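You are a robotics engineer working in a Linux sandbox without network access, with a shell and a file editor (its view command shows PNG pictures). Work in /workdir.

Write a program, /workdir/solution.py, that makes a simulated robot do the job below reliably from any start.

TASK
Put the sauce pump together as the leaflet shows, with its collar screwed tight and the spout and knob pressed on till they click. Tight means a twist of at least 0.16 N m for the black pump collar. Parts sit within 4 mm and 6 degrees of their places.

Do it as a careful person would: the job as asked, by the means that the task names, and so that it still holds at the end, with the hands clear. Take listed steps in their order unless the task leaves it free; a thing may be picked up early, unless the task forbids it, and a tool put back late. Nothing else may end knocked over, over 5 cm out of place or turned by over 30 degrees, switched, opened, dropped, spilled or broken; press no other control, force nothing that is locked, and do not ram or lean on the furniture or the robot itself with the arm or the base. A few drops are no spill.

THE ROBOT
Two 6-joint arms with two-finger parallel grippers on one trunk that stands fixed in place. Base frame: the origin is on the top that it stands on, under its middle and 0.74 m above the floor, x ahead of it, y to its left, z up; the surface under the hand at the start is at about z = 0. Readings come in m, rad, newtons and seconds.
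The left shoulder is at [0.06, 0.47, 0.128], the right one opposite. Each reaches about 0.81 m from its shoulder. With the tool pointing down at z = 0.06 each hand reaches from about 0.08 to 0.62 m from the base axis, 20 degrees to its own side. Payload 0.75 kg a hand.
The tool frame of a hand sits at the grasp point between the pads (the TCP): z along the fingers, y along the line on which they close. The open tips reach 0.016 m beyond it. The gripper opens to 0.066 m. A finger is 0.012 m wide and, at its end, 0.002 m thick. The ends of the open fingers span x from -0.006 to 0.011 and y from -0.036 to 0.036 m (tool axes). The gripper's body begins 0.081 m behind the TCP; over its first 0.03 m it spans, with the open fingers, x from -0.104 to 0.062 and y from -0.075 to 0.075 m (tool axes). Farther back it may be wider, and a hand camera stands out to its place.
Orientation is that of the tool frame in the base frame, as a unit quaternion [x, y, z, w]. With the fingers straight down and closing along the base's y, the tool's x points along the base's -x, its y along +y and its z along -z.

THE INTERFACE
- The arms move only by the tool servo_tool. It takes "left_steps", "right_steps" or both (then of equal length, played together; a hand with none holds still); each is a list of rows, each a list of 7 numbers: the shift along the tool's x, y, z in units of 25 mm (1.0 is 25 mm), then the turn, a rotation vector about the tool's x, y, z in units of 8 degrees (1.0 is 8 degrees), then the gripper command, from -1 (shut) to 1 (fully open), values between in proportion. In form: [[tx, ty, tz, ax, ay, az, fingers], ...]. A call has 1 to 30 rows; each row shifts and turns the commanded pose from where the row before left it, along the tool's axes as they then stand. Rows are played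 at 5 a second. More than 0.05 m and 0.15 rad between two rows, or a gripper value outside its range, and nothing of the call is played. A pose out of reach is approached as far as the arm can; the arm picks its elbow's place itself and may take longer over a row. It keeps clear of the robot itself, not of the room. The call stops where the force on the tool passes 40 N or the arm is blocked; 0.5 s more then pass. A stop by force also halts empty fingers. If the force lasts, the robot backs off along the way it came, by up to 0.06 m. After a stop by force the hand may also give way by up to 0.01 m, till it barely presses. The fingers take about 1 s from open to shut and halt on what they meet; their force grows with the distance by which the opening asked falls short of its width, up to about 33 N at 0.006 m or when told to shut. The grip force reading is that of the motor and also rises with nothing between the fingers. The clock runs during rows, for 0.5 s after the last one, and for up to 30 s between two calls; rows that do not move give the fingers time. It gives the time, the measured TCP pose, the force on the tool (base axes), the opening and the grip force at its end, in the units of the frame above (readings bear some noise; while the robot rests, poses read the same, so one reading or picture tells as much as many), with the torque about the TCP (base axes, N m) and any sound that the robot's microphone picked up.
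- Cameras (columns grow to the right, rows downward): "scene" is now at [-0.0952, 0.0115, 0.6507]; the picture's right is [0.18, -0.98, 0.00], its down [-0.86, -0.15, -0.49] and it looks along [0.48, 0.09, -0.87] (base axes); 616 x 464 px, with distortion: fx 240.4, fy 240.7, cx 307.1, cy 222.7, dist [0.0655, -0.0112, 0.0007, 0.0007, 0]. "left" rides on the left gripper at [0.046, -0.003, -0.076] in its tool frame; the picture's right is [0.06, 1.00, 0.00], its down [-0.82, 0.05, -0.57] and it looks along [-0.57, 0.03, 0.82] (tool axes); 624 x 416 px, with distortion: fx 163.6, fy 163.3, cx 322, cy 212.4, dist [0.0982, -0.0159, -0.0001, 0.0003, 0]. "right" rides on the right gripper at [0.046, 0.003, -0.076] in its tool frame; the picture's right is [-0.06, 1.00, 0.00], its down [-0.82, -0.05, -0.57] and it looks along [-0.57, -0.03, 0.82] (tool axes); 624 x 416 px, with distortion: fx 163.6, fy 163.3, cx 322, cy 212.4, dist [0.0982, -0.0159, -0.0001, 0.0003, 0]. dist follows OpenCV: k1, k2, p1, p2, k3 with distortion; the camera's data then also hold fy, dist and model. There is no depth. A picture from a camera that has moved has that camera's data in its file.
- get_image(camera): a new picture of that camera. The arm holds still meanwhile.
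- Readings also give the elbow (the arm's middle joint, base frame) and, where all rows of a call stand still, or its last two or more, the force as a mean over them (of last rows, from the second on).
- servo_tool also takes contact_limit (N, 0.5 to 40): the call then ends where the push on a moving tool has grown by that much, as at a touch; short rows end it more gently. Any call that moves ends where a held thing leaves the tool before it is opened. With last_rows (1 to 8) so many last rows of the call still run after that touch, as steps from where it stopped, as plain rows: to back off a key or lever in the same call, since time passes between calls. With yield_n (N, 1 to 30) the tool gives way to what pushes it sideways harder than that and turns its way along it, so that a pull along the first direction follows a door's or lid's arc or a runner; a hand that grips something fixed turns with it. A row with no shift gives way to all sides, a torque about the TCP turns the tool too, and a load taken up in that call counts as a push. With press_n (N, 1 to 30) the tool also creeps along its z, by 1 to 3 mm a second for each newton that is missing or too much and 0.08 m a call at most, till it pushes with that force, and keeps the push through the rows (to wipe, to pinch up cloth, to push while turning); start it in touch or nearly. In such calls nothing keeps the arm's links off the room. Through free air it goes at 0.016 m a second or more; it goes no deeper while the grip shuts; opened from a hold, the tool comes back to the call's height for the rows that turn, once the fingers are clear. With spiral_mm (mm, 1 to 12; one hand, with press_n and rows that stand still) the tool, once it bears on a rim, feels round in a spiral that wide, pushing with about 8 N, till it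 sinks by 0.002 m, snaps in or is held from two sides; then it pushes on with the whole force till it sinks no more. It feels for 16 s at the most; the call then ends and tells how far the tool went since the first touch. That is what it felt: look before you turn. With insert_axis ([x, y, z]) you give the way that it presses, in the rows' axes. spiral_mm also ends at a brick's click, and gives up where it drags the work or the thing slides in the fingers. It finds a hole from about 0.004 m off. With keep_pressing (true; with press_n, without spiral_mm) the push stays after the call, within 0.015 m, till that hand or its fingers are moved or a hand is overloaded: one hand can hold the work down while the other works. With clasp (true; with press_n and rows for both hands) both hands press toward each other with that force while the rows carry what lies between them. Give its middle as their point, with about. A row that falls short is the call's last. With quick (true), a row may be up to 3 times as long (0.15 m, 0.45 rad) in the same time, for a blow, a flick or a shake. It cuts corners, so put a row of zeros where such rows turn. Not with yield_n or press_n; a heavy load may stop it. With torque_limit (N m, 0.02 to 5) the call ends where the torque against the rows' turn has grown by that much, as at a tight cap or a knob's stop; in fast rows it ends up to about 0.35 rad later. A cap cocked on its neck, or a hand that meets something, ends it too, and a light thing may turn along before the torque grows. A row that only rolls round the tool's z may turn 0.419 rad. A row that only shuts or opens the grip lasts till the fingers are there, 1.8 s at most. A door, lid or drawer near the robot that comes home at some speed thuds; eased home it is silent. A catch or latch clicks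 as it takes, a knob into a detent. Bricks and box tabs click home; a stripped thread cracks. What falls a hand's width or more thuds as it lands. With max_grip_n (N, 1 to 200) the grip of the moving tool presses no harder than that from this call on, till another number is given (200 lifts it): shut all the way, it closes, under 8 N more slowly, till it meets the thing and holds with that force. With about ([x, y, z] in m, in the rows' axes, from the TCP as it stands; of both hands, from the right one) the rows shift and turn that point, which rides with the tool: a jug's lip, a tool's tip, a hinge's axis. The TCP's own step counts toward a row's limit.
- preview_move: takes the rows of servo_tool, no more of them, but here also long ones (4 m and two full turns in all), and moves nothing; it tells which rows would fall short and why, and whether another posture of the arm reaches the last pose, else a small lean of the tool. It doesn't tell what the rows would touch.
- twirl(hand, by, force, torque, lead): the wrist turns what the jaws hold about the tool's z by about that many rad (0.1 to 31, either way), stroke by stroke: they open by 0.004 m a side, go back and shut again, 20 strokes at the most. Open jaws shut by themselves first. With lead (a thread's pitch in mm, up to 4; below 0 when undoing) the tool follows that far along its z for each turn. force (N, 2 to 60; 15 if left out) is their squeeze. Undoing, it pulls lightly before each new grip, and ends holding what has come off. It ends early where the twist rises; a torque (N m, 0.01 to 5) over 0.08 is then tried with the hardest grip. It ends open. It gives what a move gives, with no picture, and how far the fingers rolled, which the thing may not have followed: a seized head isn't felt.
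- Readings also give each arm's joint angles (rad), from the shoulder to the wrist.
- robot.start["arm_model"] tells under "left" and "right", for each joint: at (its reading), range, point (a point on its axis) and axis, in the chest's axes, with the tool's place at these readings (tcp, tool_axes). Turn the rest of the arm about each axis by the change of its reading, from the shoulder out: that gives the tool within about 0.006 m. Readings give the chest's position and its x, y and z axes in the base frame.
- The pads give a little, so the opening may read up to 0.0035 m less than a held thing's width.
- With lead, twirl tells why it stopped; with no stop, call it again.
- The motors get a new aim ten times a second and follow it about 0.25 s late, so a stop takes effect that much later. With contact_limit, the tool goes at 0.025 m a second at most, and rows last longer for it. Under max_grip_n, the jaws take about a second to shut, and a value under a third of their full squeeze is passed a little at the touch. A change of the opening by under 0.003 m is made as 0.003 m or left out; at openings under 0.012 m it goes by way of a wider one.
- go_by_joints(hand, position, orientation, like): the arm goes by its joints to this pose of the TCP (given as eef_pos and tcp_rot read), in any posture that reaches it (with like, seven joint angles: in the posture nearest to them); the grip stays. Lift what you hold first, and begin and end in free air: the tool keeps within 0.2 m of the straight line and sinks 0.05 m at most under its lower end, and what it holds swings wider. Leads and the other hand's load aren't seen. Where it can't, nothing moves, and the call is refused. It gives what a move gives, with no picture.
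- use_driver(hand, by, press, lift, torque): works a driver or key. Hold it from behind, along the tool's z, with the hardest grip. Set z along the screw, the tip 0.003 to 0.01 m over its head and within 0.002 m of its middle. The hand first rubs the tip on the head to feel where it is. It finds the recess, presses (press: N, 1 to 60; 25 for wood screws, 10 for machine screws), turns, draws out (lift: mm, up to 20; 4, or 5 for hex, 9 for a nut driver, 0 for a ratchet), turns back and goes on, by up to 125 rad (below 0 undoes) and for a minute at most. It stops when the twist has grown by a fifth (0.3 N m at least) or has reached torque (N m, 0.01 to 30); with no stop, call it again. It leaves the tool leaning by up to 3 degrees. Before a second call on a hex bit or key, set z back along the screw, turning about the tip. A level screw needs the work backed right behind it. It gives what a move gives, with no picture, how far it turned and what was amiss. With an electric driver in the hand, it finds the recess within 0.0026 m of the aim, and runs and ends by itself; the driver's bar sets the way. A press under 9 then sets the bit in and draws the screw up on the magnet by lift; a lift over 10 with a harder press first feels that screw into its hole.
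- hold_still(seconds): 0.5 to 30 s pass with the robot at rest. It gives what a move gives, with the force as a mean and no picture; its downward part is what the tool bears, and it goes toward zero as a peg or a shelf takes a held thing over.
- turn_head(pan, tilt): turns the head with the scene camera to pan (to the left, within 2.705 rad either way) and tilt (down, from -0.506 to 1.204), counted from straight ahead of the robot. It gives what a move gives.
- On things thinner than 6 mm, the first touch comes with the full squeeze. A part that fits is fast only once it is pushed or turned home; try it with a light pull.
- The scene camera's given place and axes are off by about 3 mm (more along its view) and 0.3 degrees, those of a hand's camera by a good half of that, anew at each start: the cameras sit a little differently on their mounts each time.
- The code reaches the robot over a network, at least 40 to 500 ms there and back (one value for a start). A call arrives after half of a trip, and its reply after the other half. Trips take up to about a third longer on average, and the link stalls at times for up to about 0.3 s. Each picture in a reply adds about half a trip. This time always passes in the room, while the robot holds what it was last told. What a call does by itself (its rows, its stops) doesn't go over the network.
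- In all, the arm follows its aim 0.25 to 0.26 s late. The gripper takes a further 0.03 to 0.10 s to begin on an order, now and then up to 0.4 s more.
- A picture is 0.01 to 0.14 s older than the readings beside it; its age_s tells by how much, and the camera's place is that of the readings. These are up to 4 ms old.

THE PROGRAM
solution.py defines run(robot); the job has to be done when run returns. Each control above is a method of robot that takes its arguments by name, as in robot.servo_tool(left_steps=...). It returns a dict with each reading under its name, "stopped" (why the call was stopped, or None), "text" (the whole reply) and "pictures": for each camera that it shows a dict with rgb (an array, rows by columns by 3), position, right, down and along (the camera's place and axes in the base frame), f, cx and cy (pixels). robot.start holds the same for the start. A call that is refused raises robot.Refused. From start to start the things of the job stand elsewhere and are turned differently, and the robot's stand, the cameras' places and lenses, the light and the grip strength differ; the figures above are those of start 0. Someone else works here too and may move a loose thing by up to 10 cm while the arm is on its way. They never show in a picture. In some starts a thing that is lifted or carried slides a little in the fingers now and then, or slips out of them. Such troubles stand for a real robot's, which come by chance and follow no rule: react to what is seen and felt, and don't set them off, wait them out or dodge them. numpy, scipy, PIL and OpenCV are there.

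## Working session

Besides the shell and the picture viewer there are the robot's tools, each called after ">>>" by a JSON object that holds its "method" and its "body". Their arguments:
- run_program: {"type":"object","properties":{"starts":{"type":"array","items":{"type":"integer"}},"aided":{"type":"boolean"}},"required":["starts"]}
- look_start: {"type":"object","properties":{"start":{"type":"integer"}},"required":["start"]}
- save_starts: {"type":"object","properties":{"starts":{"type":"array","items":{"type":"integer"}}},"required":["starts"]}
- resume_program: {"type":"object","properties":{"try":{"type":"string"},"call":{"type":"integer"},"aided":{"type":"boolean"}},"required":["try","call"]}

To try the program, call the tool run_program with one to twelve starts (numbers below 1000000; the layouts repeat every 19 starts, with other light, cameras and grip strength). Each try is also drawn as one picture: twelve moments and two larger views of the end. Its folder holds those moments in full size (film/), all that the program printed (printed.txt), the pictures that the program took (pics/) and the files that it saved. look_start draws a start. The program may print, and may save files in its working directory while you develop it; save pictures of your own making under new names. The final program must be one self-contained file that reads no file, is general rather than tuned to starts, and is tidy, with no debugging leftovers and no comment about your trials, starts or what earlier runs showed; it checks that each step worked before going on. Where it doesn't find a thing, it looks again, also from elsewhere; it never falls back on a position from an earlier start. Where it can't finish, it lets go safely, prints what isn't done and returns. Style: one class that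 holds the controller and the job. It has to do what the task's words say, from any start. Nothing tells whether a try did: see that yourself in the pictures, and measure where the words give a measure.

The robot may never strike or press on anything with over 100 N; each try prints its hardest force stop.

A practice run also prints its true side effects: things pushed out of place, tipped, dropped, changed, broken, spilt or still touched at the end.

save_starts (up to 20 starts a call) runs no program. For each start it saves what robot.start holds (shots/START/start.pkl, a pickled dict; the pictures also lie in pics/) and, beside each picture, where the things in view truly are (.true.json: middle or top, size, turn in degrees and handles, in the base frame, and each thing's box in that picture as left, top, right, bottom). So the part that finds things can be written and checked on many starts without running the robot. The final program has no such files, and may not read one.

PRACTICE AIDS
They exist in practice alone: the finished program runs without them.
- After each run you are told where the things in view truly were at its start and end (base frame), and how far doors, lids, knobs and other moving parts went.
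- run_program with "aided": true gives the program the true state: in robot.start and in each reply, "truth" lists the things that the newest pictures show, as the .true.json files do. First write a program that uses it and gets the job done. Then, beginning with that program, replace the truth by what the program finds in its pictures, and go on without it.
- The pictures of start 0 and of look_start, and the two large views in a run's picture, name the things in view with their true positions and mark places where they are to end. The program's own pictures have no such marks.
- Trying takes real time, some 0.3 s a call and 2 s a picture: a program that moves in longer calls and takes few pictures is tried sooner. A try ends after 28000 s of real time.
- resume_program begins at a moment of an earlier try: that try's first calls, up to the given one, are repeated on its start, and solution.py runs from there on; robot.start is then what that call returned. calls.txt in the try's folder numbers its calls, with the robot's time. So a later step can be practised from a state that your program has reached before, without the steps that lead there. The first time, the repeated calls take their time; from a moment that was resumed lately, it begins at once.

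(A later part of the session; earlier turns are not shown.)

```bash
cd /workdir && cat src/a_base.py src/b_shapes.py
```

```text
"""Assemble the sauce pump: body into the well, then lid, plunger, collar, spout and knob.

The parts are found by fitting edge models to the pictures. One Kalman filter holds the places of
the parts and the errors of the arms and cameras, so that every picture also calibrates the arms.
Lengths are in metres, but the tables of shapes are in millimetres. Poses are 4 x 4 matrices.
"""
from functools import lru_cache
from itertools import product
from types import SimpleNamespace as Bag

import cv2
import numpy as np
from scipy.spatial.transform import Rotation

MM = 0.001
DEG = np.pi / 180
UP = np.array([0.0, 0.0, 1.0])

# ---------------------------------------------------------------------------------------- poses


def frame(place=(0, 0, 0), axes=None):
    pose = np.eye(4)
    pose[:3, 3] = place
    if axes is not None:
        pose[:3, :3] = axes
    return pose


def turn(axis, angle):
    """Rotation matrix about the x (0), y (1) or z (2) axis."""
    matrix = np.eye(3)
    a, b = (axis + 1) % 3, (axis + 2) % 3
    matrix[a, a] = matrix[b, b] = np.cos(angle)
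    matrix[b, a] = np.sin(angle)
    matrix[a, b] = -matrix[b, a]
    return matrix


def twist(six):
    return frame(six[:3], cv2.Rodrigues(np.array(six[3:], float))[0])


def untwist(pose):
    return np.r_[pose[:3, 3], Rotation.from_matrix(pose[:3, :3]).as_rotvec()]


def inverse(pose):
    return frame(-pose[:3, 3] @ pose[:3, :3], pose[:3, :3].T)


def mapped(pose, points):
    return points @ pose[:3, :3].T + pose[:3, 3]


def shifted(pose, by):
    return frame(pose[:3, 3] + by, pose[:3, :3])


def between(a, b, share):
    step = untwist(inverse(a) @ b)
    return a @ twist(step * share)


def adjoint(pose):
    """Maps a small motion in the pose's own axes to one about the base frame's origin."""
    axes = pose[:3, :3]
    return np.block([[axes, np.cross(pose[:3, 3], axes.T).T], [np.zeros((3, 3)), axes]])


def yaw_of(pose):
    return np.arctan2(pose[1, 0] - pose[0, 1], pose[0, 0] + pose[1, 1])


def lean_of(pose):
    return np.arccos(np.clip(pose[2, 2], -1, 1))


def pointing(heading, tilt):
    """Tool axes: fingers down but tilted toward the heading, the camera looking that way too."""
    return turn(2, heading) @ turn(1, np.pi - tilt)


def spread(shift, angle):
    """Standard deviations of a pose, from millimetres and degrees (one value or three of each)."""
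    return np.r_[np.broadcast_to(shift, 3) * MM, np.broadcast_to(angle, 3) * DEG]


# ----------------------------------------------------------------------------------------- arms

SIDE = {"left": 1, "right": -1}
OTHER = {"left": "right", "right": "left"}
SHOULDER = {hand: np.array([0.06, 0.47 * side, 0.128]) for hand, side in SIDE.items()}
UPPER_ARM, FOREARM, HAND = np.array([0.06, 0.0, 0.3]), 0.3, 0.2
LOWEST = np.array([-2.2, -1.6, 0.42, -2.6, 0.25, -2.98])
HIGHEST = np.array([2.2, 1.15, 2.95, 2.6, 2.12, 2.98])
FULL_OPENING = 0.066


def chain(hand, joints):
    """The tool's pose, a point on each joint's axis, and these axes."""
    side, shoulder = SIDE[hand], SHOULDER[hand]
    waist = turn(2, -side * joints[0])
    elbow = shoulder + waist @ turn(1, joints[1]) @ UPPER_ARM
    forearm = waist @ turn(1, joints[1] + joints[2] - np.pi / 2)
    wrist = elbow + FOREARM * forearm[:, 0]
    rolled = forearm @ turn(0, -side * joints[3])
    axes = rolled @ turn(1, joints[4] + np.pi / 2) @ turn(2, -side * joints[5])
    return (frame(wrist + HAND * axes[:, 2], axes),
            np.array([shoulder, shoulder, elbow, wrist, wrist, wrist]),
            np.array([-side * UP, waist[:, 1], waist[:, 1], -side * forearm[:, 0], rolled[:, 1],
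                      -side * axes[:, 2]]))


def solve(hand, pose, slack=0.0):
    """Joint angles for a tool pose (elbow up, wrist bent down), or None where it is out of range."""
    side, upper = SIDE[hand], np.linalg.norm(UPPER_ARM)
    wrist = pose[:3, 3] - HAND * pose[:3, 2] - SHOULDER[hand]
    span = np.linalg.norm(wrist)
    if not 0.05 < span < upper + FOREARM:
        return None
    heading, crank = np.arctan2(wrist[1], wrist[0]), np.arctan2(UPPER_ARM[0], UPPER_ARM[2])
    shoulder = (np.arccos(wrist[2] / span) - crank
                - np.arccos((upper ** 2 + span ** 2 - FOREARM ** 2) / (2 * upper * span)))
    elbow = crank + np.arccos((span ** 2 - upper ** 2 - FOREARM ** 2) / (2 * upper * FOREARM))
    rest = ((turn(2, heading) @ turn(1, shoulder + elbow - np.pi / 2)).T
            @ pose[:3, :3] @ turn(1, -np.pi / 2))
    joints = np.array([-side * heading, shoulder, elbow, -side * np.arctan2(rest[1, 0], -rest[2, 0]),
                       np.arccos(np.clip(rest[0, 0], -1, 1)), -side * np.arctan2(rest[0, 1], rest[0, 2])])
    give = slack * np.array([1, 1, 3, 3, 2, 1])
    return joints if np.all(joints > LOWEST - give) and np.all(joints < HIGHEST + give) else None


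def weight_torques(hand, joints, load):
    """The torque that gravity puts on each joint, with a load (kg) in the fingers."""
    tool, points, axes = chain(hand, joints)
    shoulder, elbow, wrist = points[1:4]
    masses = np.array([0.8, 0.32, 0.41, 0.12, 0.6 + load])
    centres = np.array([shoulder + 0.7 * (elbow - shoulder), elbow + 0.35 * (wrist - elbow),
                        elbow + 0.8 * (wrist - elbow), wrist + 0.05 * tool[:3, 2],
                        wrist + (0.069 + 0.22 * load) / masses[4] * tool[:3, 2]])
    arms = centres[None] - points[:, None]
    moments = arms[..., 0] * axes[:, 1:2] - arms[..., 1] * axes[:, :1]
    return 9.81 * (moments * np.triu(np.ones((6, 5)), -1)) @ masses


def servo_offset(hand, joints, load, ways):
    """How far each motor's aim must lie from its joint, against sag and friction, moving these ways."""
    torques = weight_torques(hand, joints, load)
    sag = torques * [0, 0.0028, 0.0023, 0.011, 0.006, 0]
    friction = np.abs(torques) * [0, 0.0014, 0.001, 0, 0, 0] + [0.0007, 0.004, 0.004, 0.0028, 0.0038, 0.0018]
    return ways * friction - sag


# --------------------------------------------------------------------------------------- shapes

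BARREL_X, RISER_X = -31, 31


def outline(half_x, half_y, z, cut=3):
    return [line for side in (-1, 1) for line in (
        ((cut - half_x, side * half_y, z), (half_x - cut, side * half_y, z)),
        ((side * half_x, cut - half_y, z), (side * half_x, half_y - cut, z)))]


def corners(half_x, half_y, low, high):
    return [((x, y, low), (x, y, high)) for x in (-half_x, half_x) for y in (-half_y, half_y)]


def circle(radius, z, count, x=0):
    return [(x + radius * np.cos(a), radius * np.sin(a), z) for a in np.arange(count) * 2 * np.pi / count]


def sheet(x, rise):
    """A point of the leaflet's face, which leans back."""
    return x, -92 + 153.5 * rise, 2 + 262 * rise


def box(low, high):
    """A convex solid as rows of (outward normal, offset)."""
    return np.c_[np.r_[np.eye(3), -np.eye(3)], np.r_[high, np.negative(low)]]


def edge_points(model, eye, count):
    """Points on a model's edges as seen from eye (in its frame), count for each stretch of edge,
    and the step from each point to the next."""
    ends = list(model.lines)
    for a, b, radius in model.tubes:
        along = (b - a) / np.linalg.norm(b - a)
        out = eye - a - along * ((eye - a) @ along) + 1e-9
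        near = min(radius / np.linalg.norm(out), 0.999)
        out /= np.linalg.norm(out)
        across = np.cross(along, out) * np.sqrt(1 - near ** 2)
        ends += [np.array([a, b]) + radius * (near * out + side * across) for side in (-1, 1)]
    ends = np.reshape(ends, (-1, 2, 3))
    steps = np.repeat((ends[:, 1] - ends[:, 0]) / count, count, axis=0)
    points = np.repeat(ends[:, 0], count, axis=0) + steps * np.tile(np.arange(count) + 0.5, len(ends))[:, None]
    angles = (np.arange(4 * count) + 0.5) * np.pi / (2 * count)
    round_ = np.c_[np.cos(angles), np.sin(angles), 0 * angles]
    return (np.vstack([points] + [(x, 0, z) + radius * round_ for x, z, radius in model.rings]),
            np.vstack([steps] + [np.cross(UP, round_) * radius * np.pi / (2 * count) for *_, radius in model.rings]))


def blocked(model, points, eye, skin=0.0004):
    """Whether the model's solids stand between each point and the eye (all in its frame)."""
    ray = eye - points + 1e-10
    hidden = np.zeros(len(points), bool)

    def radius_at(share, x):
        return np.hypot(points[:, 0] + share * ray[:, 0] - x, points[:, 1] + share * ray[:, 1])

    def through_solid(enter, leave):
        hit = enter < leave
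        for x, radius in model.holes:
            hit &= np.maximum(radius_at(enter, x), radius_at(leave, x)) > radius + skin
        return hit

    for block in model.blocks:
        rate = ray @ block[:, :3].T
        share = (block[:, 3] - skin - points @ block[:, :3].T) / rate
        hidden |= through_solid(np.where(rate < 0, share, 0).max(1), np.where(rate > 0, share, 1).min(1))
    for x, low, high, radius in model.drums:
        caps = (np.array([[low + skin], [high - skin]]) - points[:, 2]) / ray[:, 2]
        enter, leave = caps.min(0).clip(0), np.minimum(caps.max(0), 1)
        nearest = -((points[:, 0] - x) * ray[:, 0] + points[:, 1] * ray[:, 1]) / (ray[:, :2] ** 2).sum(1)
        hidden |= through_solid(enter, leave) & (radius_at(nearest.clip(enter, leave), x) < radius - skin)
    return hidden


def clearance(model, points):
    """A lower bound on each point's distance from the model's solids (points in its frame)."""
    gaps = [(points @ block[:, :3].T - block[:, 3]).max(1) for block in model.blocks]
    gaps += [np.maximum(np.hypot(points[:, 0] - x, points[:, 1]) - radius,
                        np.maximum(low - points[:, 2], points[:, 2] - high))
             for x, low, high, radius in model.drums]
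    return np.min(gaps, axis=0)


def skin_points(model):
    """Points all over a model's surface, to test its clearance from other things."""
    points = [edge_points(model, eye, 7)[0] for eye in np.eye(3)[:2]]
    points += [circle(radius, z, 8, x) for x, low, high, radius in model.drums for z in (low, high)]
    points += [[(x, y, z) for x in (block[0, 3], -block[3, 3]) for y in (block[1, 3], -block[4, 3])
                for z in (block[2, 3], -block[5, 3])] for block in model.blocks]
    points = np.vstack(points)
    return points[np.unique(np.round(points / 0.008), axis=0, return_index=True)[1]]


def shape(lines=(), rings=(), posts=(), tubes=(), blocks=(), drums=(), holes=(), spots=(), period=360,
          vivid=False, blur=0.25, rests=()):
    """A model for the cameras and for keeping clear.

    Edges: lines, rings (x, z, radius), and the outlines of tubes (end, end, radius) and posts.
    Solids: blocks, drums and posts (x, bottom, top, radius), pierced by holes (x, radius).
    Spots: (colour, 1 or -1 for present or absent, points); a vivid thing is known by them, and those
    inside a solid show from all sides. It may lie turned about its x axis by one of the angles in rests.
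    The shape repeats after period degrees, and its edges are true to blur millimetres.
    """
    tubes = [*tubes, *(((x, 0, low), (x, 0, high), radius) for x, low, high, radius in posts)]
    model = Bag(lines=np.reshape(lines, (-1, 2, 3)) * MM, rings=np.reshape(rings, (-1, 3)) * MM,
                tubes=[(np.array(a) * MM, np.array(b) * MM, radius * MM) for a, b, radius in tubes],
                blocks=[block * [1, 1, 1, MM] for block in blocks],
                drums=np.reshape([*drums, *posts], (-1, 4)) * MM, holes=np.reshape(holes, (-1, 2)) * MM,
                period=period * DEG, vivid=vivid, blur=blur * MM)
    model.spots = [(colour, sign, points, clearance(model, points).max() < -MM)
                   for colour, sign, points in spots for points in [np.array(points) * MM]]
    model.skin = skin_points(model)
    model.radius = np.linalg.norm(model.skin[:, :2], axis=1).max()

    def resting(axes):
        return frame(-(model.skin @ axes[2]).min() * UP, axes)

    model.rests = [np.eye(4)] + [resting(turn(0, angle * DEG)) for angle in rests]
    model.slants = [resting(turn(0, tilt * DEG) @ turn(2, spin * DEG))
                    for tilt in (25, 50, 75) for spin in range(0, period or 1, 40)]
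    return model


SHAPES = {
    "well": shape(
        lines=outline(72.6, 50, 95, 5) + outline(74.2, 51.4, 0, 5) + corners(73.2, 50.7, 12, 88),
        blocks=[box((71.9, -50.7, 0), (73.2, 50.7, 95)), box((-73.2, -50.7, 0), (-71.9, 50.7, 95)),
                box((-73.2, 49.4, 0), (73.2, 50.7, 95)), box((-73.2, -50.7, 0), (73.2, -49.4, 95)),
                box((-73.2, -50.7, 0), (73.2, 50.7, 5))],
        spots=[("red", 1, [(x, y, z) for x in (-36, 0, 36) for y in (-53, 53) for z in (41, 66)]),
               ("blue", -1, [(x, y, 20) for x in (-40, 40) for y in (-20, 20)])],
        period=180, blur=0.4),
    "body": shape(
        lines=outline(52, 18, 11.5) + outline(52, 18, 0),
        rings=[(BARREL_X, 114, 10.9), (BARREL_X, 113.5, 14.6), (RISER_X, 113, 5.3)],
        posts=[(BARREL_X, 12, 102, 14.8), (RISER_X, 12, 102, 7.1), (RISER_X, 102, 113, 5.3)],
        blocks=[box((-52, -18, 0), (52, 18, 12))], drums=[(BARREL_X, 102, 113.5, 14.6)],
        spots=[("dark", 1, circle(4, 114, 4, BARREL_X))], rests=(92, -92)),
    "lid": shape(
        lines=outline(78, 55.5, 10.3),
        rings=[(BARREL_X, 24, 21.5), (BARREL_X, 24, 15.5), (BARREL_X, 10.3, 21.5), (RISER_X, 10.3, 8.4)],
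        blocks=[box((-78, -55.5, 8), (78, 55.5, 10.3))], drums=[(BARREL_X, 8, 24, 21.5)],
        holes=[(BARREL_X, 15.5), (RISER_X, 8.4)],
        spots=[("plain", 1, [(x, y, 10.5) for x in (-62, 5, 58) for y in (-38, 38)] + [(58, 0, 10.5)])]),
    "plunger": shape(
        rings=[(0, 61.5, 11.2), (0, 76.8, 11.2), (0, 144, 3.2)],
        posts=[(0, 61.5, 76.8, 11.2), (0, 77, 134, 5.5), (0, 134, 144, 3.2)], drums=[(0, 0, 61.5, 9.5)],
        spots=[("plain", 1, [(0, 0, 145)])], period=0, rests=(88,)),
    "collar": shape(
        rings=[(0, 0, 20.3), (0, 19.5, 20.3), (0, 0, 15.5), (0, 19.5, 6.8)], posts=[(0, 0, 19.5, 20.3)], holes=[(0, 6.5)],
        spots=[("dark", 1, circle(14, 12, 6)), ("dark", -1, circle(33, 8, 8)), ("red", -1, circle(10, 12, 3)),
               ("blue", -1, circle(10, 12, 3))],
        period=0, vivid=True, rests=(90, 180)),
    "spout": shape(
        rings=[(0, 29.9, 7.5), (0, 27.7, 9.5), (0, 0, 9.5)], posts=[(0, 0, 27.7, 9.45)],
        tubes=[((10, 0, 22.4), (62, 0, 22.4), 4.8), ((71.5, 0, 17.3), (80.5, 0, 3.6), 4.8)],
        blocks=[box((9, -3.4, 19), (67, 3.4, 25.8)),
                np.r_[box((66, -3.4, 1), (84, 3.4, 24)), [(0.835, 0, 0.55, 72.6), (-0.835, 0, -0.55, -65.8)]]],
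        drums=[(0, 27, 29.9, 7.5)], rests=(90, -90, 180)),
    "knob": shape(
        rings=[(0, 15.2, 19.2), (0, 26.2, 19.2), (0, 0, 10.5)], posts=[(0, 15.2, 26.2, 19.2), (0, 0, 15.2, 10.5)],
        spots=[("red", 1, circle(12, 21, 6)), ("red", -1, circle(33, 15, 8))], period=0, vivid=True, rests=(59, 98, 180)),
    "holder": shape(
        lines=outline(60, 35, 33.4) + outline(60, 35, 0) + corners(60, 35, 2, 31),
        blocks=[box((-60, -35, 0), (60, 35, 33.6)), box((50, -8, 33), (58, 8, 52))],
        spots=[("blue", 1, [(x, y, 34) for x in (-50, -10, 45) for y in (-26, 26)])], vivid=True, blur=0.4),
    "leaflet": shape(
        lines=[(sheet(x, rise), sheet(x + 103, rise)) for x in (-208, -104, 0, 104) for rise in (0, 1)]
        + [(sheet(x, rise), sheet(x, rise + 0.33)) for x in (-210, 210) for rise in (0, 0.33, 0.67)],
        blocks=[np.r_[box((-210, -96, 0), (210, 96, 264)), [[0, -0.863, 0.505, 80]]]],
        spots=[("bright", 1, [sheet(x, rise) for x in (-195, -100, 0, 100, 195) for rise in (0.06, 0.3, 0.6, 0.96)]),
               ("plain", 1, [sheet(x, rise) for x, rise in (
                   (50, 0.95), (115, 0.95), (180, 0.95), (155, 0.5), (155, 0.38), (-175, 0.17), (-35, 0.17))]),
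               ("plain", -1, [sheet(x, rise) for x, rise in (
                   (-180, 0.94), (-135, 0.94), (-80, 0.94), (-40, 0.94), (-50, 0.78), (52, 0.78), (147, 0.75),
                   (-151, 0.46), (-43, 0.47), (52, 0.3), (-105, 0.18))])],
        vivid=True, blur=2),
    "stand": shape(
        blocks=[box((-220, y - 55, 0), (-20, y + 55, 45)) for y in (-470, 470)]
        + [box((-40, y - 100, 0), (160, y + 100, 15)) for y in (-470, 470)]
        + [box((-5, y - 65, 0), (125, y + 65, 90)) for y in (-470, 470)],
        drums=[(0, 0, 45, 53), (0, 45, 100, 38)] + [(2 - 0.26 * z, z, z + 110, 31) for z in (100, 200, 300, 400)]),
}

# The +y finger with the jaws shut, in the tool frame: its blade and its knuckle as convex hulls,
# and the edges of it that the hand's camera sees against the table.
FINGER_HULLS = [
    np.array([(7, 0, 16.5), (-3, 0, 16.5), (7, 2, 16.5), (-19, 6.8, -58), (18.5, 5.6, -38),
              (18, 24, -42), (-19, 24, -58)]) * MM,
    np.array([(x, y, z) for y in (6.3, 24.5) for x, z in
              ((18.5, -39), (25, -44), (28, -49), (28, -56), (19, -78), (-15, -60), (-15, -85))]) * MM]
FINGER_EDGES = np.array([((7, 0.36, 16.5), (-3, 0.36, 16.5)), ((-3.5, 0.94, 14), (-14, 2.05, -35)),
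                         ((8.23, 2.6, 15), (12.94, 11, -7))])
SHAPES.update(dict.fromkeys(SIDE, shape(
    lines=[(line + [0, FULL_OPENING / 2 / MM, 0]) * [1, side, 1] for line in FINGER_EDGES for side in (-1, 1)])))
# Balls (x, y, z, radius) that enclose a finger, and the rest of the hand.
FINGER_BALLS = np.array([(x, y, z, radius) for z, y, radius, xs in (
    (15, 1.2, 1.5, (-3, 2, 7)), (8, 2.5, 2.5, (-3, 2, 7)), (0, 4, 3.5, (-4, 2, 8)), (-10, 6.5, 5, (-4, 8)),
    (-22, 9.5, 7, (-5, 9)), (-36, 13, 9, (-6, 11)), (-52, 16, 11, (-8, 5, 18)), (-70, 16, 12, (-8, 12)))
    for x in xs]) * MM
HAND_BALLS = np.array([(x, y, -97, 18) for x in (-18, 18) for y in (-60, -30, 0, 30, 60)]
                      + [(48, 0, -80, 15), (-50, 0, -112, 24), (-80, 0, -106, 27), (0, 0, -135, 38),
                         (0, 0, -175, 40)]) * MM


def hand_balls(tool, opening):
    """Balls that enclose the fingers and the hand."""
    finger = FINGER_BALLS + [0, opening / 2, 0, 0]
    balls = np.vstack([finger, finger * [1, -1, 1, 1], HAND_BALLS])
    return np.c_[mapped(tool, balls[:, :3]), balls[:, 3]]


def arm_balls(hand, joints):
    """Balls that enclose the arm above the hand."""
    shoulder, elbow, wrist = chain(hand, joints)[1][1:4]
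    links = np.vstack([np.linspace(wrist, elbow, 8), np.linspace(elbow, shoulder, 7)[1:5]])
    return np.c_[links, [0.045, 0.045, 0.04, 0.03, 0.03, 0.035, 0.045, 0.05] + [0.05] * 4]


# ------------------------------------------------------------------------------------- pictures


COVERED, STALE = 1, 2


def picture(camera, data):
    """A picture with what the edge and colour tests need, and the camera's pose as it is read.
    Its mask marks the pixels that the hand covers, and those whose edges are stale and do not count."""
    rgb = data["rgb"].astype(np.float32)
    left, _, right = np.linalg.svd(np.c_[data["right"], data["down"], data["along"]])
    return Bag(eye=camera + " eye", balls=np.zeros((0, 4)), rgb=rgb, tones=16 * np.sqrt(rgb + 6), read=frame(data["position"], left @ right),
               focal=(float(data["f"]), float(data.get("fy", data["f"]))), centre=(float(data["cx"]), float(data["cy"])),
               lens=[float(k) for k in data.get("dist", np.zeros(5))], mask=np.zeros(rgb.shape[:2], np.uint8), maps={})


def pixels(view, points):
    """Where points in the camera's frame show in the picture."""
    flat = points[..., :2] / np.maximum(points[..., 2:], 0.002)
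    x, y = flat[..., 0], flat[..., 1]
    square = np.minimum(x * x + y * y, 5.3)
    k1, k2, p1, p2 = view.lens[:4]
    scale = 1 + square * (k1 + k2 * square) + 2 * (p1 * y + p2 * x).clip(-0.01, 0.01)
    return np.stack([(x * scale + p2 * square) * view.focal[0] + view.centre[0],
                     (y * scale + p1 * square) * view.focal[1] + view.centre[1]], -1)


def sample(image, places, blend=cv2.INTER_LINEAR, outside=0.0):
    """The image's values at an array of pixel places."""
    count = places.size // 2
    grid = np.zeros((count // 1024 * 1024 + 1024, 2), np.float32)
    grid[:count] = places.reshape(-1, 2).clip(-9999, 9999)
    values = cv2.remap(image, grid.reshape(-1, 1024, 2), None, blend, borderValue=(outside,) * 4)
    return values.reshape(len(grid), -1)[:count].reshape(places.shape[:-1] + image.shape[2:])


def finger_mask(view, mount, opening):
    """Marks the pixels that a hand's own fingers and body cover."""
    mask = np.zeros_like(view.mask)
    share = np.linspace(0, 1, 20)[:, None]
    for side in (-1, 1):
        for hull in FINGER_HULLS:
            points = mapped(inverse(mount), (hull + [0, opening / 2, 0]) * [1, side, 1])
            rim = cv2.convexHull((points[:, :2] / np.maximum(points[:, 2:], 0.004)).astype(np.float32))
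            rim = (rim * (1 - share) + np.roll(rim, -1, axis=0) * share).reshape(-1, 2)
            cv2.fillPoly(mask, [pixels(view, np.c_[rim, np.ones(len(rim))]).round().astype(np.int32)], COVERED)
    mask[int(view.centre[1] + 1.1 * view.focal[1]):] = COVERED
    return cv2.dilate(mask, np.ones((5, 5), np.uint8))


def colour_map(view, colour):
    """From -1 (surely not) to 1 (surely) for each pixel."""
    if colour not in view.maps:
        red, green, blue = np.moveaxis(cv2.GaussianBlur(view.rgb, (0, 0), 0.7), 2, 0)
        value = np.maximum(np.maximum(red, green), blue)
        usual = np.percentile(value[view.mask != COVERED], 65)
        if colour == "plain":
            level = 2 - cv2.morphologyEx(np.sqrt(value), cv2.MORPH_GRADIENT, np.ones((3, 3))) * 2.5
            level = np.minimum(level, (value / usual - 0.5) * 8)
        else:
            level = {"red": ((red - green) / (red + 15) - 0.31) * 10, "blue": ((blue - red) / (blue + 15) - 0.27) * 8,
                     "dark": (0.53 - value / usual) * 9, "bright": (blue / usual - 0.85) * 6}[colour]
        view.maps[colour] = (level.clip(-1, 1) * (view.mask != COVERED)).astype(np.float32)
    return view.maps[colour]


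def edge_field(view, blur):
    """Blurred edge strength as a vector of twice the edge's angle: clutter cancels out in it."""
    if blur not in view.maps:
        tones = cv2.GaussianBlur(view.tones, (0, 0), 0.6)
        dx, dy = (cv2.Sobel(tones, cv2.CV_32F, *order, scale=0.125) for order in ((1, 0), (0, 1)))
        field = np.dstack([(dx * dx - dy * dy).mean(2), (2 * dx * dy).mean(2)])
        field *= ((view.mask == 0) / (np.linalg.norm(field, axis=2) + 9))[..., None]
        view.maps[blur] = cv2.GaussianBlur(field, (0, 0), blur)
    return view.maps[blur]


def edge_match(view, blur, places, normals):
    field = sample(edge_field(view, blur), places)
    x, y = normals[..., 0], normals[..., 1]
    return field[..., 0] * (x * x - y * y) + field[..., 1] * 2 * x * y


def edge_peaks(view, places, normals, reach):
    """Offsets and weights of the best edges that cross each normal, within reach pixels."""
    offsets = np.arange(-np.ceil(reach) - 1, np.ceil(reach) + 1.1, 0.5)
    line = places[:, None] + offsets[:, None] * normals[:, None]
    aside = 1.2 * normals[:, None, ::-1] * [1, -1]
    tones = sum(sample(view.tones, line + k * aside, cv2.INTER_CUBIC) for k in (-1, 0, 1)) / 3
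    slope = np.sqrt(((tones[:, 2:] - tones[:, :-2]) ** 2).mean(2))
    covered = sample(view.mask, line[:, 1:-1], cv2.INTER_NEAREST, COVERED) > 0
    before, here, after = slope[:, :-2], slope[:, 1:-1], slope[:, 2:]
    peak = (here > before) & (here >= after) & ~covered[:, :-2] & ~covered[:, 2:]
    where = offsets[2:-2] + peak * 0.25 * (before - after) / np.minimum(before - 2 * here + after, -1e-6)
    weights = peak * here ** 2 / (here ** 2 + 9) * np.sqrt(here / (here + 25))
    best = np.argsort(-weights, axis=1)[:, :6]
    return np.take_along_axis(where, best, 1), np.take_along_axis(weights, best, 1)


def nearest_edges(peaks, offsets, width):
    """The offset of the edge near each expected offset, and how sure it is (0 to 1)."""
    where, weights = peaks
    pull = weights * np.exp(-0.5 * ((where - offsets[:, None]) / width) ** 2)
    total = pull.sum(1)
    return (pull * where).sum(1) / (total + 1e-9), total / (total + 0.08)


def distinct(keys, scores, apart, count):
    """The indices of the best scores whose keys lie this far apart."""
    order, chosen = np.argsort(-scores), []
    while len(order) and len(chosen) < count:
        chosen.append(order[0])
        order = order[np.linalg.norm(keys[order] - keys[order[0]], axis=1) > apart]
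    return chosen
```

```bash
cd /workdir && cat src/c_job.py src/d_filter.py
```

```text
# ------------------------------------------------------------------------------------------ job

PAD, FINGERTIP = np.array([2, 0, 10]) * MM, np.array([6, 0, 16.5]) * MM
FINGER_ROOM = 0.021


def part(mass, grip, width, tilt, base, seat, gates, lift=30, veer=np.zeros_like, spare=0):
    """A part, in millimetres and degrees, but kilograms for its mass.

    It is taken at grip (or lower by spare), where it is this wide, best with the tool at this tilt; veer gives the
    cost of the tool's heading. It is clear of its first place when raised by lift. It belongs at seat in the frame
    of base, and gates are the heights above the seat at which it enters or passes over something.
    """
    return Bag(mass=mass, grip=np.array(grip) * MM, spare=spare * MM, width=width * MM, opening=width * MM + FINGER_ROOM,
               tilt=tilt * DEG, base=base, seat=frame(np.array(seat) * MM), gates=np.array(gates) * MM, lift=lift * MM, veer=veer)


def crosswise(heading):
    """Taken crosswise, a long part does not swing, and the camera sees past it."""
    return np.cos(heading) ** 2 + 0.5 * min(np.cos(heading), 0) ** 2


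def lengthwise(heading):
    """The fingers must shut beside the spout's tube, or they turn it."""
    return 3 * min(np.tan(heading) ** 4, 1)


PARTS = {
    "body": part(0.1, (BARREL_X, 0, 95), 29.6, 15, "well", (0, 0, 12), (85, 16), veer=crosswise),
    "lid": part(0.1, (BARREL_X, 0, 19.5), 43, 15, "body", (0, 0, 76), (39, 30, 7), veer=crosswise),
    "plunger": part(0.03, (0, 0, 122), 11, 25, "body", (BARREL_X, 0, 14), (100,), lift=45),
    "collar": part(0.02, (0, 0, 12), 40, 20, "body", (BARREL_X, 0, 108), (50, 33, 6), spare=4),
    "spout": part(0.03, (0, 0, 15), 18, 20, "body", (RISER_X, 0, 102), (11,), veer=lengthwise, spare=9),
    "knob": part(0.02, (0, 0, 21), 39, 25, "plunger", (0, 0, 133), (11,), spare=2.5),
}
# The parts that snap on, and how high their tops are.
SNAPPING = {"spout": 0.030, "knob": 0.028}
STEPS = ("survey", "body", "lid", "plunger", "collar", "tightening", "spout", "knob")
THINGS = ("well", "holder", "leaflet", *PARTS)
SOUGHT = ("well", "holder", "knob", "collar", "lid", "body", "leaflet", "plunger", "spout")
# Things that look much the same from both ends.
TWO_FACED = ("holder", "lid", "body")
STOWED = {"plunger": frame((-0.030, 0, 0.006)), "spout": frame((0.020, 0, 0.034), turn(1, -DEG))}
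EYES = {camera: camera + " eye" for camera in (*SIDE, "scene")}
PAST_EYES = [f"past eye {count}" for count in range(6)]
# What a part may fall onto, and how high that is.
LEDGES = {"holder": 0.034, "well": 0.095}

# What is unknown of an arm: its stand, its joints' offsets, their flex under load, and the rest (wobble).
ARM_ERRORS = np.r_[spread(3.5, 0.4), np.array([1.2, 1.2, 1.5, 2.8, 2.8, 2.5]) * DEG,
                   0, 0.005, 0.01, 0.03, 0.03, 0, spread(0.5, 0.15)]
SLIDE = spread((3, 0.5, 4), (3, 8, 6))
SWINGS = np.array([0, 17, -17, 34, -34, 51, -51]) * DEG
NUDGE = spread((8, 8, 0), (0, 0, 6))
PLAY = {"well": spread((0.7, 0.7, 0), (0, 0, 0.4)), "body": spread((0.7, 0.7, 0.2), 0.4)}
SETTLE, TUMBLE = spread((8, 8, 1.5), (2.5, 2.5, 8)), spread(8, 12)
MISFIT = spread((2, 2, 4), (3, 3, 9))
STANDOFF, HOVER = 0.055, 0.02
HEADINGS, TILTS = np.arange(0, 360, 15) * DEG, np.arange(-180, 180, 7.5) * DEG
AWKWARD = 1.0
THREAD_LENGTH, THREAD_LEAD, STROKE_STEP = 0.008, 0.0025 / (2 * np.pi), 3 * DEG
TIGHT = 0.4
WORKTOP = (0.15, 0.0, 0.56)
# Where a hand looks round from (x, y to its own side, z, heading and tilt in degrees).
LOOKOUTS = [(0.2, 0.25, 0.3, -20, 0), (0.28, 0.16, 0.29, -100, 15), (0.3, 0.1, 0.28, -50, -5)]
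GAZES = [(0.0, 1.02), (0.0, 0.75), (1.2, 1.1), (-1.2, 1.1), (2.6, 1.1), (-2.6, 1.1)]
# How well a thing must match a picture: to be missed, to be learnt from, to be found, to be likely, and to be sought no more.
AMISS, SURE, FOUND, LIKELY, CERTAIN = 0.44, 0.5, 0.54, 0.66, 0.7
ATTEMPTS = 10


def grasp_of(name, heading, tilt, lower=0.0):
    """The tool's pose in a part's frame."""
    return frame(PARTS[name].grip - lower * UP, pointing(heading, tilt)) @ frame(-PAD)


@lru_cache(None)
def grasps_of(name):
    """The grasps in which nothing but the pads meets a part, each with a key that is the same for those alike."""
    spec, grasps = PARTS[name], []
    for lower, heading, tilt in product({0.0, spec.spare}, HEADINGS, TILTS):
        grasp = grasp_of(name, heading, tilt, lower)
        balls = np.vstack([hand_balls(grasp, opening) for opening in (spec.opening, spec.width + 0.004)])
        if np.all(clearance(SHAPES[name], balls[:, :3]) > balls[:, 3] - 0.0005):
            grasps.append((grasp, (lower, heading * SHAPES[name].period, tilt)))
    return grasps


def grasp_cost(name, grasp):
    """How far a grasp is from the one that suits a part best."""
    spec = PARTS[name]
    heading, tilt = np.arctan2(-grasp[0, 1], grasp[1, 1]), np.arctan2(-grasp[2, 0], -grasp[2, 2])
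    return spec.veer(heading) + 3 * (tilt - spec.tilt) ** 2 + 150 * max(spec.grip[2] - mapped(grasp, PAD)[2], 0)


class Trouble(Exception):
    """A step did not go as it should."""


class PumpFitter:
    """Estimates where things are, plans and plays the arms' moves, and does the job."""

    def __init__(self, robot):
        self.robot = robot
        self.random = np.random.default_rng(0)
        self.readings, self.joints, self.wishes, self.aims, self.astray = {}, {}, {}, {}, set(SIDE)
        self.grips = dict.fromkeys(SIDE, FULL_OPENING)
        self.ways = {hand: np.zeros(6) for hand in SIDE}
        self.trims = {hand: np.zeros(6) for hand in SIDE}
        self.slots, size = {}, 0
        for name in (*SIDE, *EYES.values(), *THINGS, *PAST_EYES):
            self.slots[name] = slice(size, size + (24 if name in SIDE else 6))
            size = self.slots[name].stop
        self.state, self.cov = np.zeros(size), np.zeros((size, size))
        self.parents, self.anchors = {}, dict.fromkeys(THINGS, frame(-UP))
        self.merits = {name: float(name in STOWED) for name in SOUGHT}
        self.album, self.traces, self.step, self.done, self.clicked = [], {}, None, set(), set()
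        for name, anchor in STOWED.items():
            self.put(name, "holder", anchor, spread(0.7, (0.6, 0.6, 2)))
        self.note(robot.start)
        for camera in EYES:
            view = picture(camera, robot.start["pictures"][camera])
            if camera in SIDE:
                self.cov[self.slots[camera], self.slots[camera]] = np.diag(ARM_ERRORS ** 2)
                self.put(view.eye, camera, inverse(self.read_pose(camera)) @ view.read, spread((1.3, 1.3, 2.5), 0.2))
                # The open fingers in its picture tell how the camera sits on the hand.
                self.accept(self.fitted(view, [camera], self.cov))
            else:
                self.put(view.eye, None, view.read, spread((2.5, 2.5, 4), 0.3))

    # ----------------------------------------------------------------------------------- filter

    def read_pose(self, hand):
        return frame(self.readings[hand + "_eef_pos"], Rotation.from_quat(self.readings[hand + "_tcp_rot"]).as_matrix())

    def note(self, reply):
        """Takes in the readings of a reply."""
        self.readings.update(reply)
        self.listen(reply)
        for hand in SIDE:
            self.follow(hand, self.read_pose(hand))
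        for hand in SIDE:
            name = self.held(hand)
            if name and self.readings[hand + "_gripper_width"] < 0.6 * PARTS[name].width:
                self.lose(name)
                self.lose_aim(hand)
                raise Trouble(f"the {name} has slipped out of the fingers")
        return reply

    def listen(self, reply):
        if self.step in SNAPPING and any(sound in str(reply.get("heard")) for sound in ("snap", "click")):
            self.clicked.add(self.step)
        return reply

    def follow(self, hand, pose):
        """Sets a hand's joints from its pose as read; what was learnt of its wobble fades as it moves."""
        joints = np.delete(self.readings[hand + "_joint angles"], 2)
        for _ in range(3):
            tool, points, axes = chain(hand, joints)
            rates = adjoint(inverse(tool)) @ np.r_[np.cross(points, axes).T, axes.T]
            joints = joints + np.linalg.solve(rates.T @ rates + 1e-6 * np.eye(6), rates.T @ untwist(inverse(tool) @ pose))
        keep = np.exp(-2 * np.linalg.norm(joints - self.joints.get(hand, joints)))
        wobble = slice(self.slots[hand].stop - 6, self.slots[hand].stop)
        self.state[wobble] *= keep
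        self.cov[wobble] *= keep
        self.cov[:, wobble] *= keep
        self.cov[wobble, wobble] += np.diag((1 - keep ** 2) * ARM_ERRORS[-6:] ** 2)
        self.joints[hand] = joints

    def held(self, hand):
        return next((name for name in PARTS if self.parents.get(name) == hand), None)

    def load(self, hand):
        return PARTS[self.held(hand)].mass if self.held(hand) else 0.0

    def known(self):
        return [name for name in THINGS if self.root(name) in self.parents]

    def root(self, name):
        """The outermost thing that a thing sits in or on, or the thing itself."""
        return self.root(self.parents[name]) if self.parents.get(name) in THINGS else name

    def family(self, root):
        """A thing and all that sits in or on it."""
        return [root] + [name for child in THINGS if self.parents.get(child) == root for name in self.family(child)]

    def true_tool(self, hand, joints, state=None):
        """Where the tool truly is at these joint readings, and how that follows from the arm's errors."""
        stand, offsets, flex, wobble = (self.state if state is None else state)[self.slots[hand]].reshape(4, 6)
        torques = weight_torques(hand, joints, self.load(hand))
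        tool, points, axes = chain(hand, joints + offsets + flex * torques)
        shoulder = frame(SHOULDER[hand])
        tool = shoulder @ twist(stand) @ inverse(shoulder) @ tool @ twist(wobble)
        columns = np.r_[np.cross(points, axes).T, axes.T]
        return tool, np.c_[adjoint(shoulder), columns, columns * torques, adjoint(tool)]

    def joints_for(self, hand, tool, slack=0.0):
        """The joint readings at which the tool truly has this pose, or None where it is out of reach."""
        stand, offsets, flex, wobble = self.state[self.slots[hand]].reshape(4, 6)
        shoulder = frame(SHOULDER[hand])
        joints = solve(hand, shoulder @ inverse(shoulder @ twist(stand)) @ tool @ inverse(twist(wobble)), slack)
        return None if joints is None else joints - offsets - flex * weight_torques(hand, joints, self.load(hand))

    def located(self, name, state=None):
        """The pose of a hand, camera or thing, and how its small motions follow from the state's."""
        state = self.state if state is None else state
        if name is None:
            return np.eye(4), np.zeros((6, len(state)))
        pose, rates = self.located(self.parents.get(name), state)
        if name in SIDE:
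            pose, rates[:, self.slots[name]] = self.true_tool(name, self.joints[name], state)
        else:
            pose = pose @ self.anchors[name] @ twist(state[self.slots[name]])
            rates[:, self.slots[name]] = adjoint(pose)
        return pose, rates

    def pose(self, name, within=None):
        return inverse(self.located(within)[0]) @ self.located(name)[0]

    def put(self, name, parent, anchor, doubt):
        """Starts a fresh estimate of a thing, in its parent's frame (None is the table)."""
        slot = self.slots[name]
        self.parents[name], self.anchors[name] = parent, anchor
        self.state[slot] = self.cov[slot] = self.cov[:, slot] = 0
        self.cov[slot, slot] = np.diag(doubt ** 2)

    def snapshot(self):
        return self.parents.copy(), self.anchors.copy(), self.state.copy(), self.cov.copy()

    def restore(self, snapshot):
        self.parents, self.anchors, self.state, self.cov = (item.copy() for item in snapshot)

    def attach(self, name, parent):
        """From now on the thing moves with this parent."""
        (pose, rates), (base, base_rates) = self.located(name), self.located(parent)
        change = np.eye(len(self.state))
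        change[self.slots[name]] = adjoint(inverse(pose)) @ (rates - base_rates)
        self.cov = change @ self.cov @ change.T
        self.parents[name], self.anchors[name] = parent, inverse(base) @ pose
        self.state[self.slots[name]] = 0

    def doubt(self, name):
        """Has a thing sought anew, beginning round its last place."""
        self.traces[name], self.merits[name] = self.pose(name), 0.0

    def lose(self, name):
        self.doubt(name)
        self.done.discard(name)
        del self.parents[name]

    def loosened(self, name, doubt=None):
        """The covariance if a thing may have moved: about the pads if it is held, else about its foot."""
        pose, parent = self.pose(name), self.parents[name]
        if doubt is None:
            doubt = SLIDE if parent in SIDE else MISFIT if parent else NUDGE
        pivot = self.pose(parent) @ frame(PAD) if parent in SIDE else frame(pose[:3, 3])
        effect = adjoint(inverse(pose) @ pivot) * doubt
        cov = self.cov.copy()
        cov[self.slots[name], self.slots[name]] += effect @ effect.T
        return cov
```

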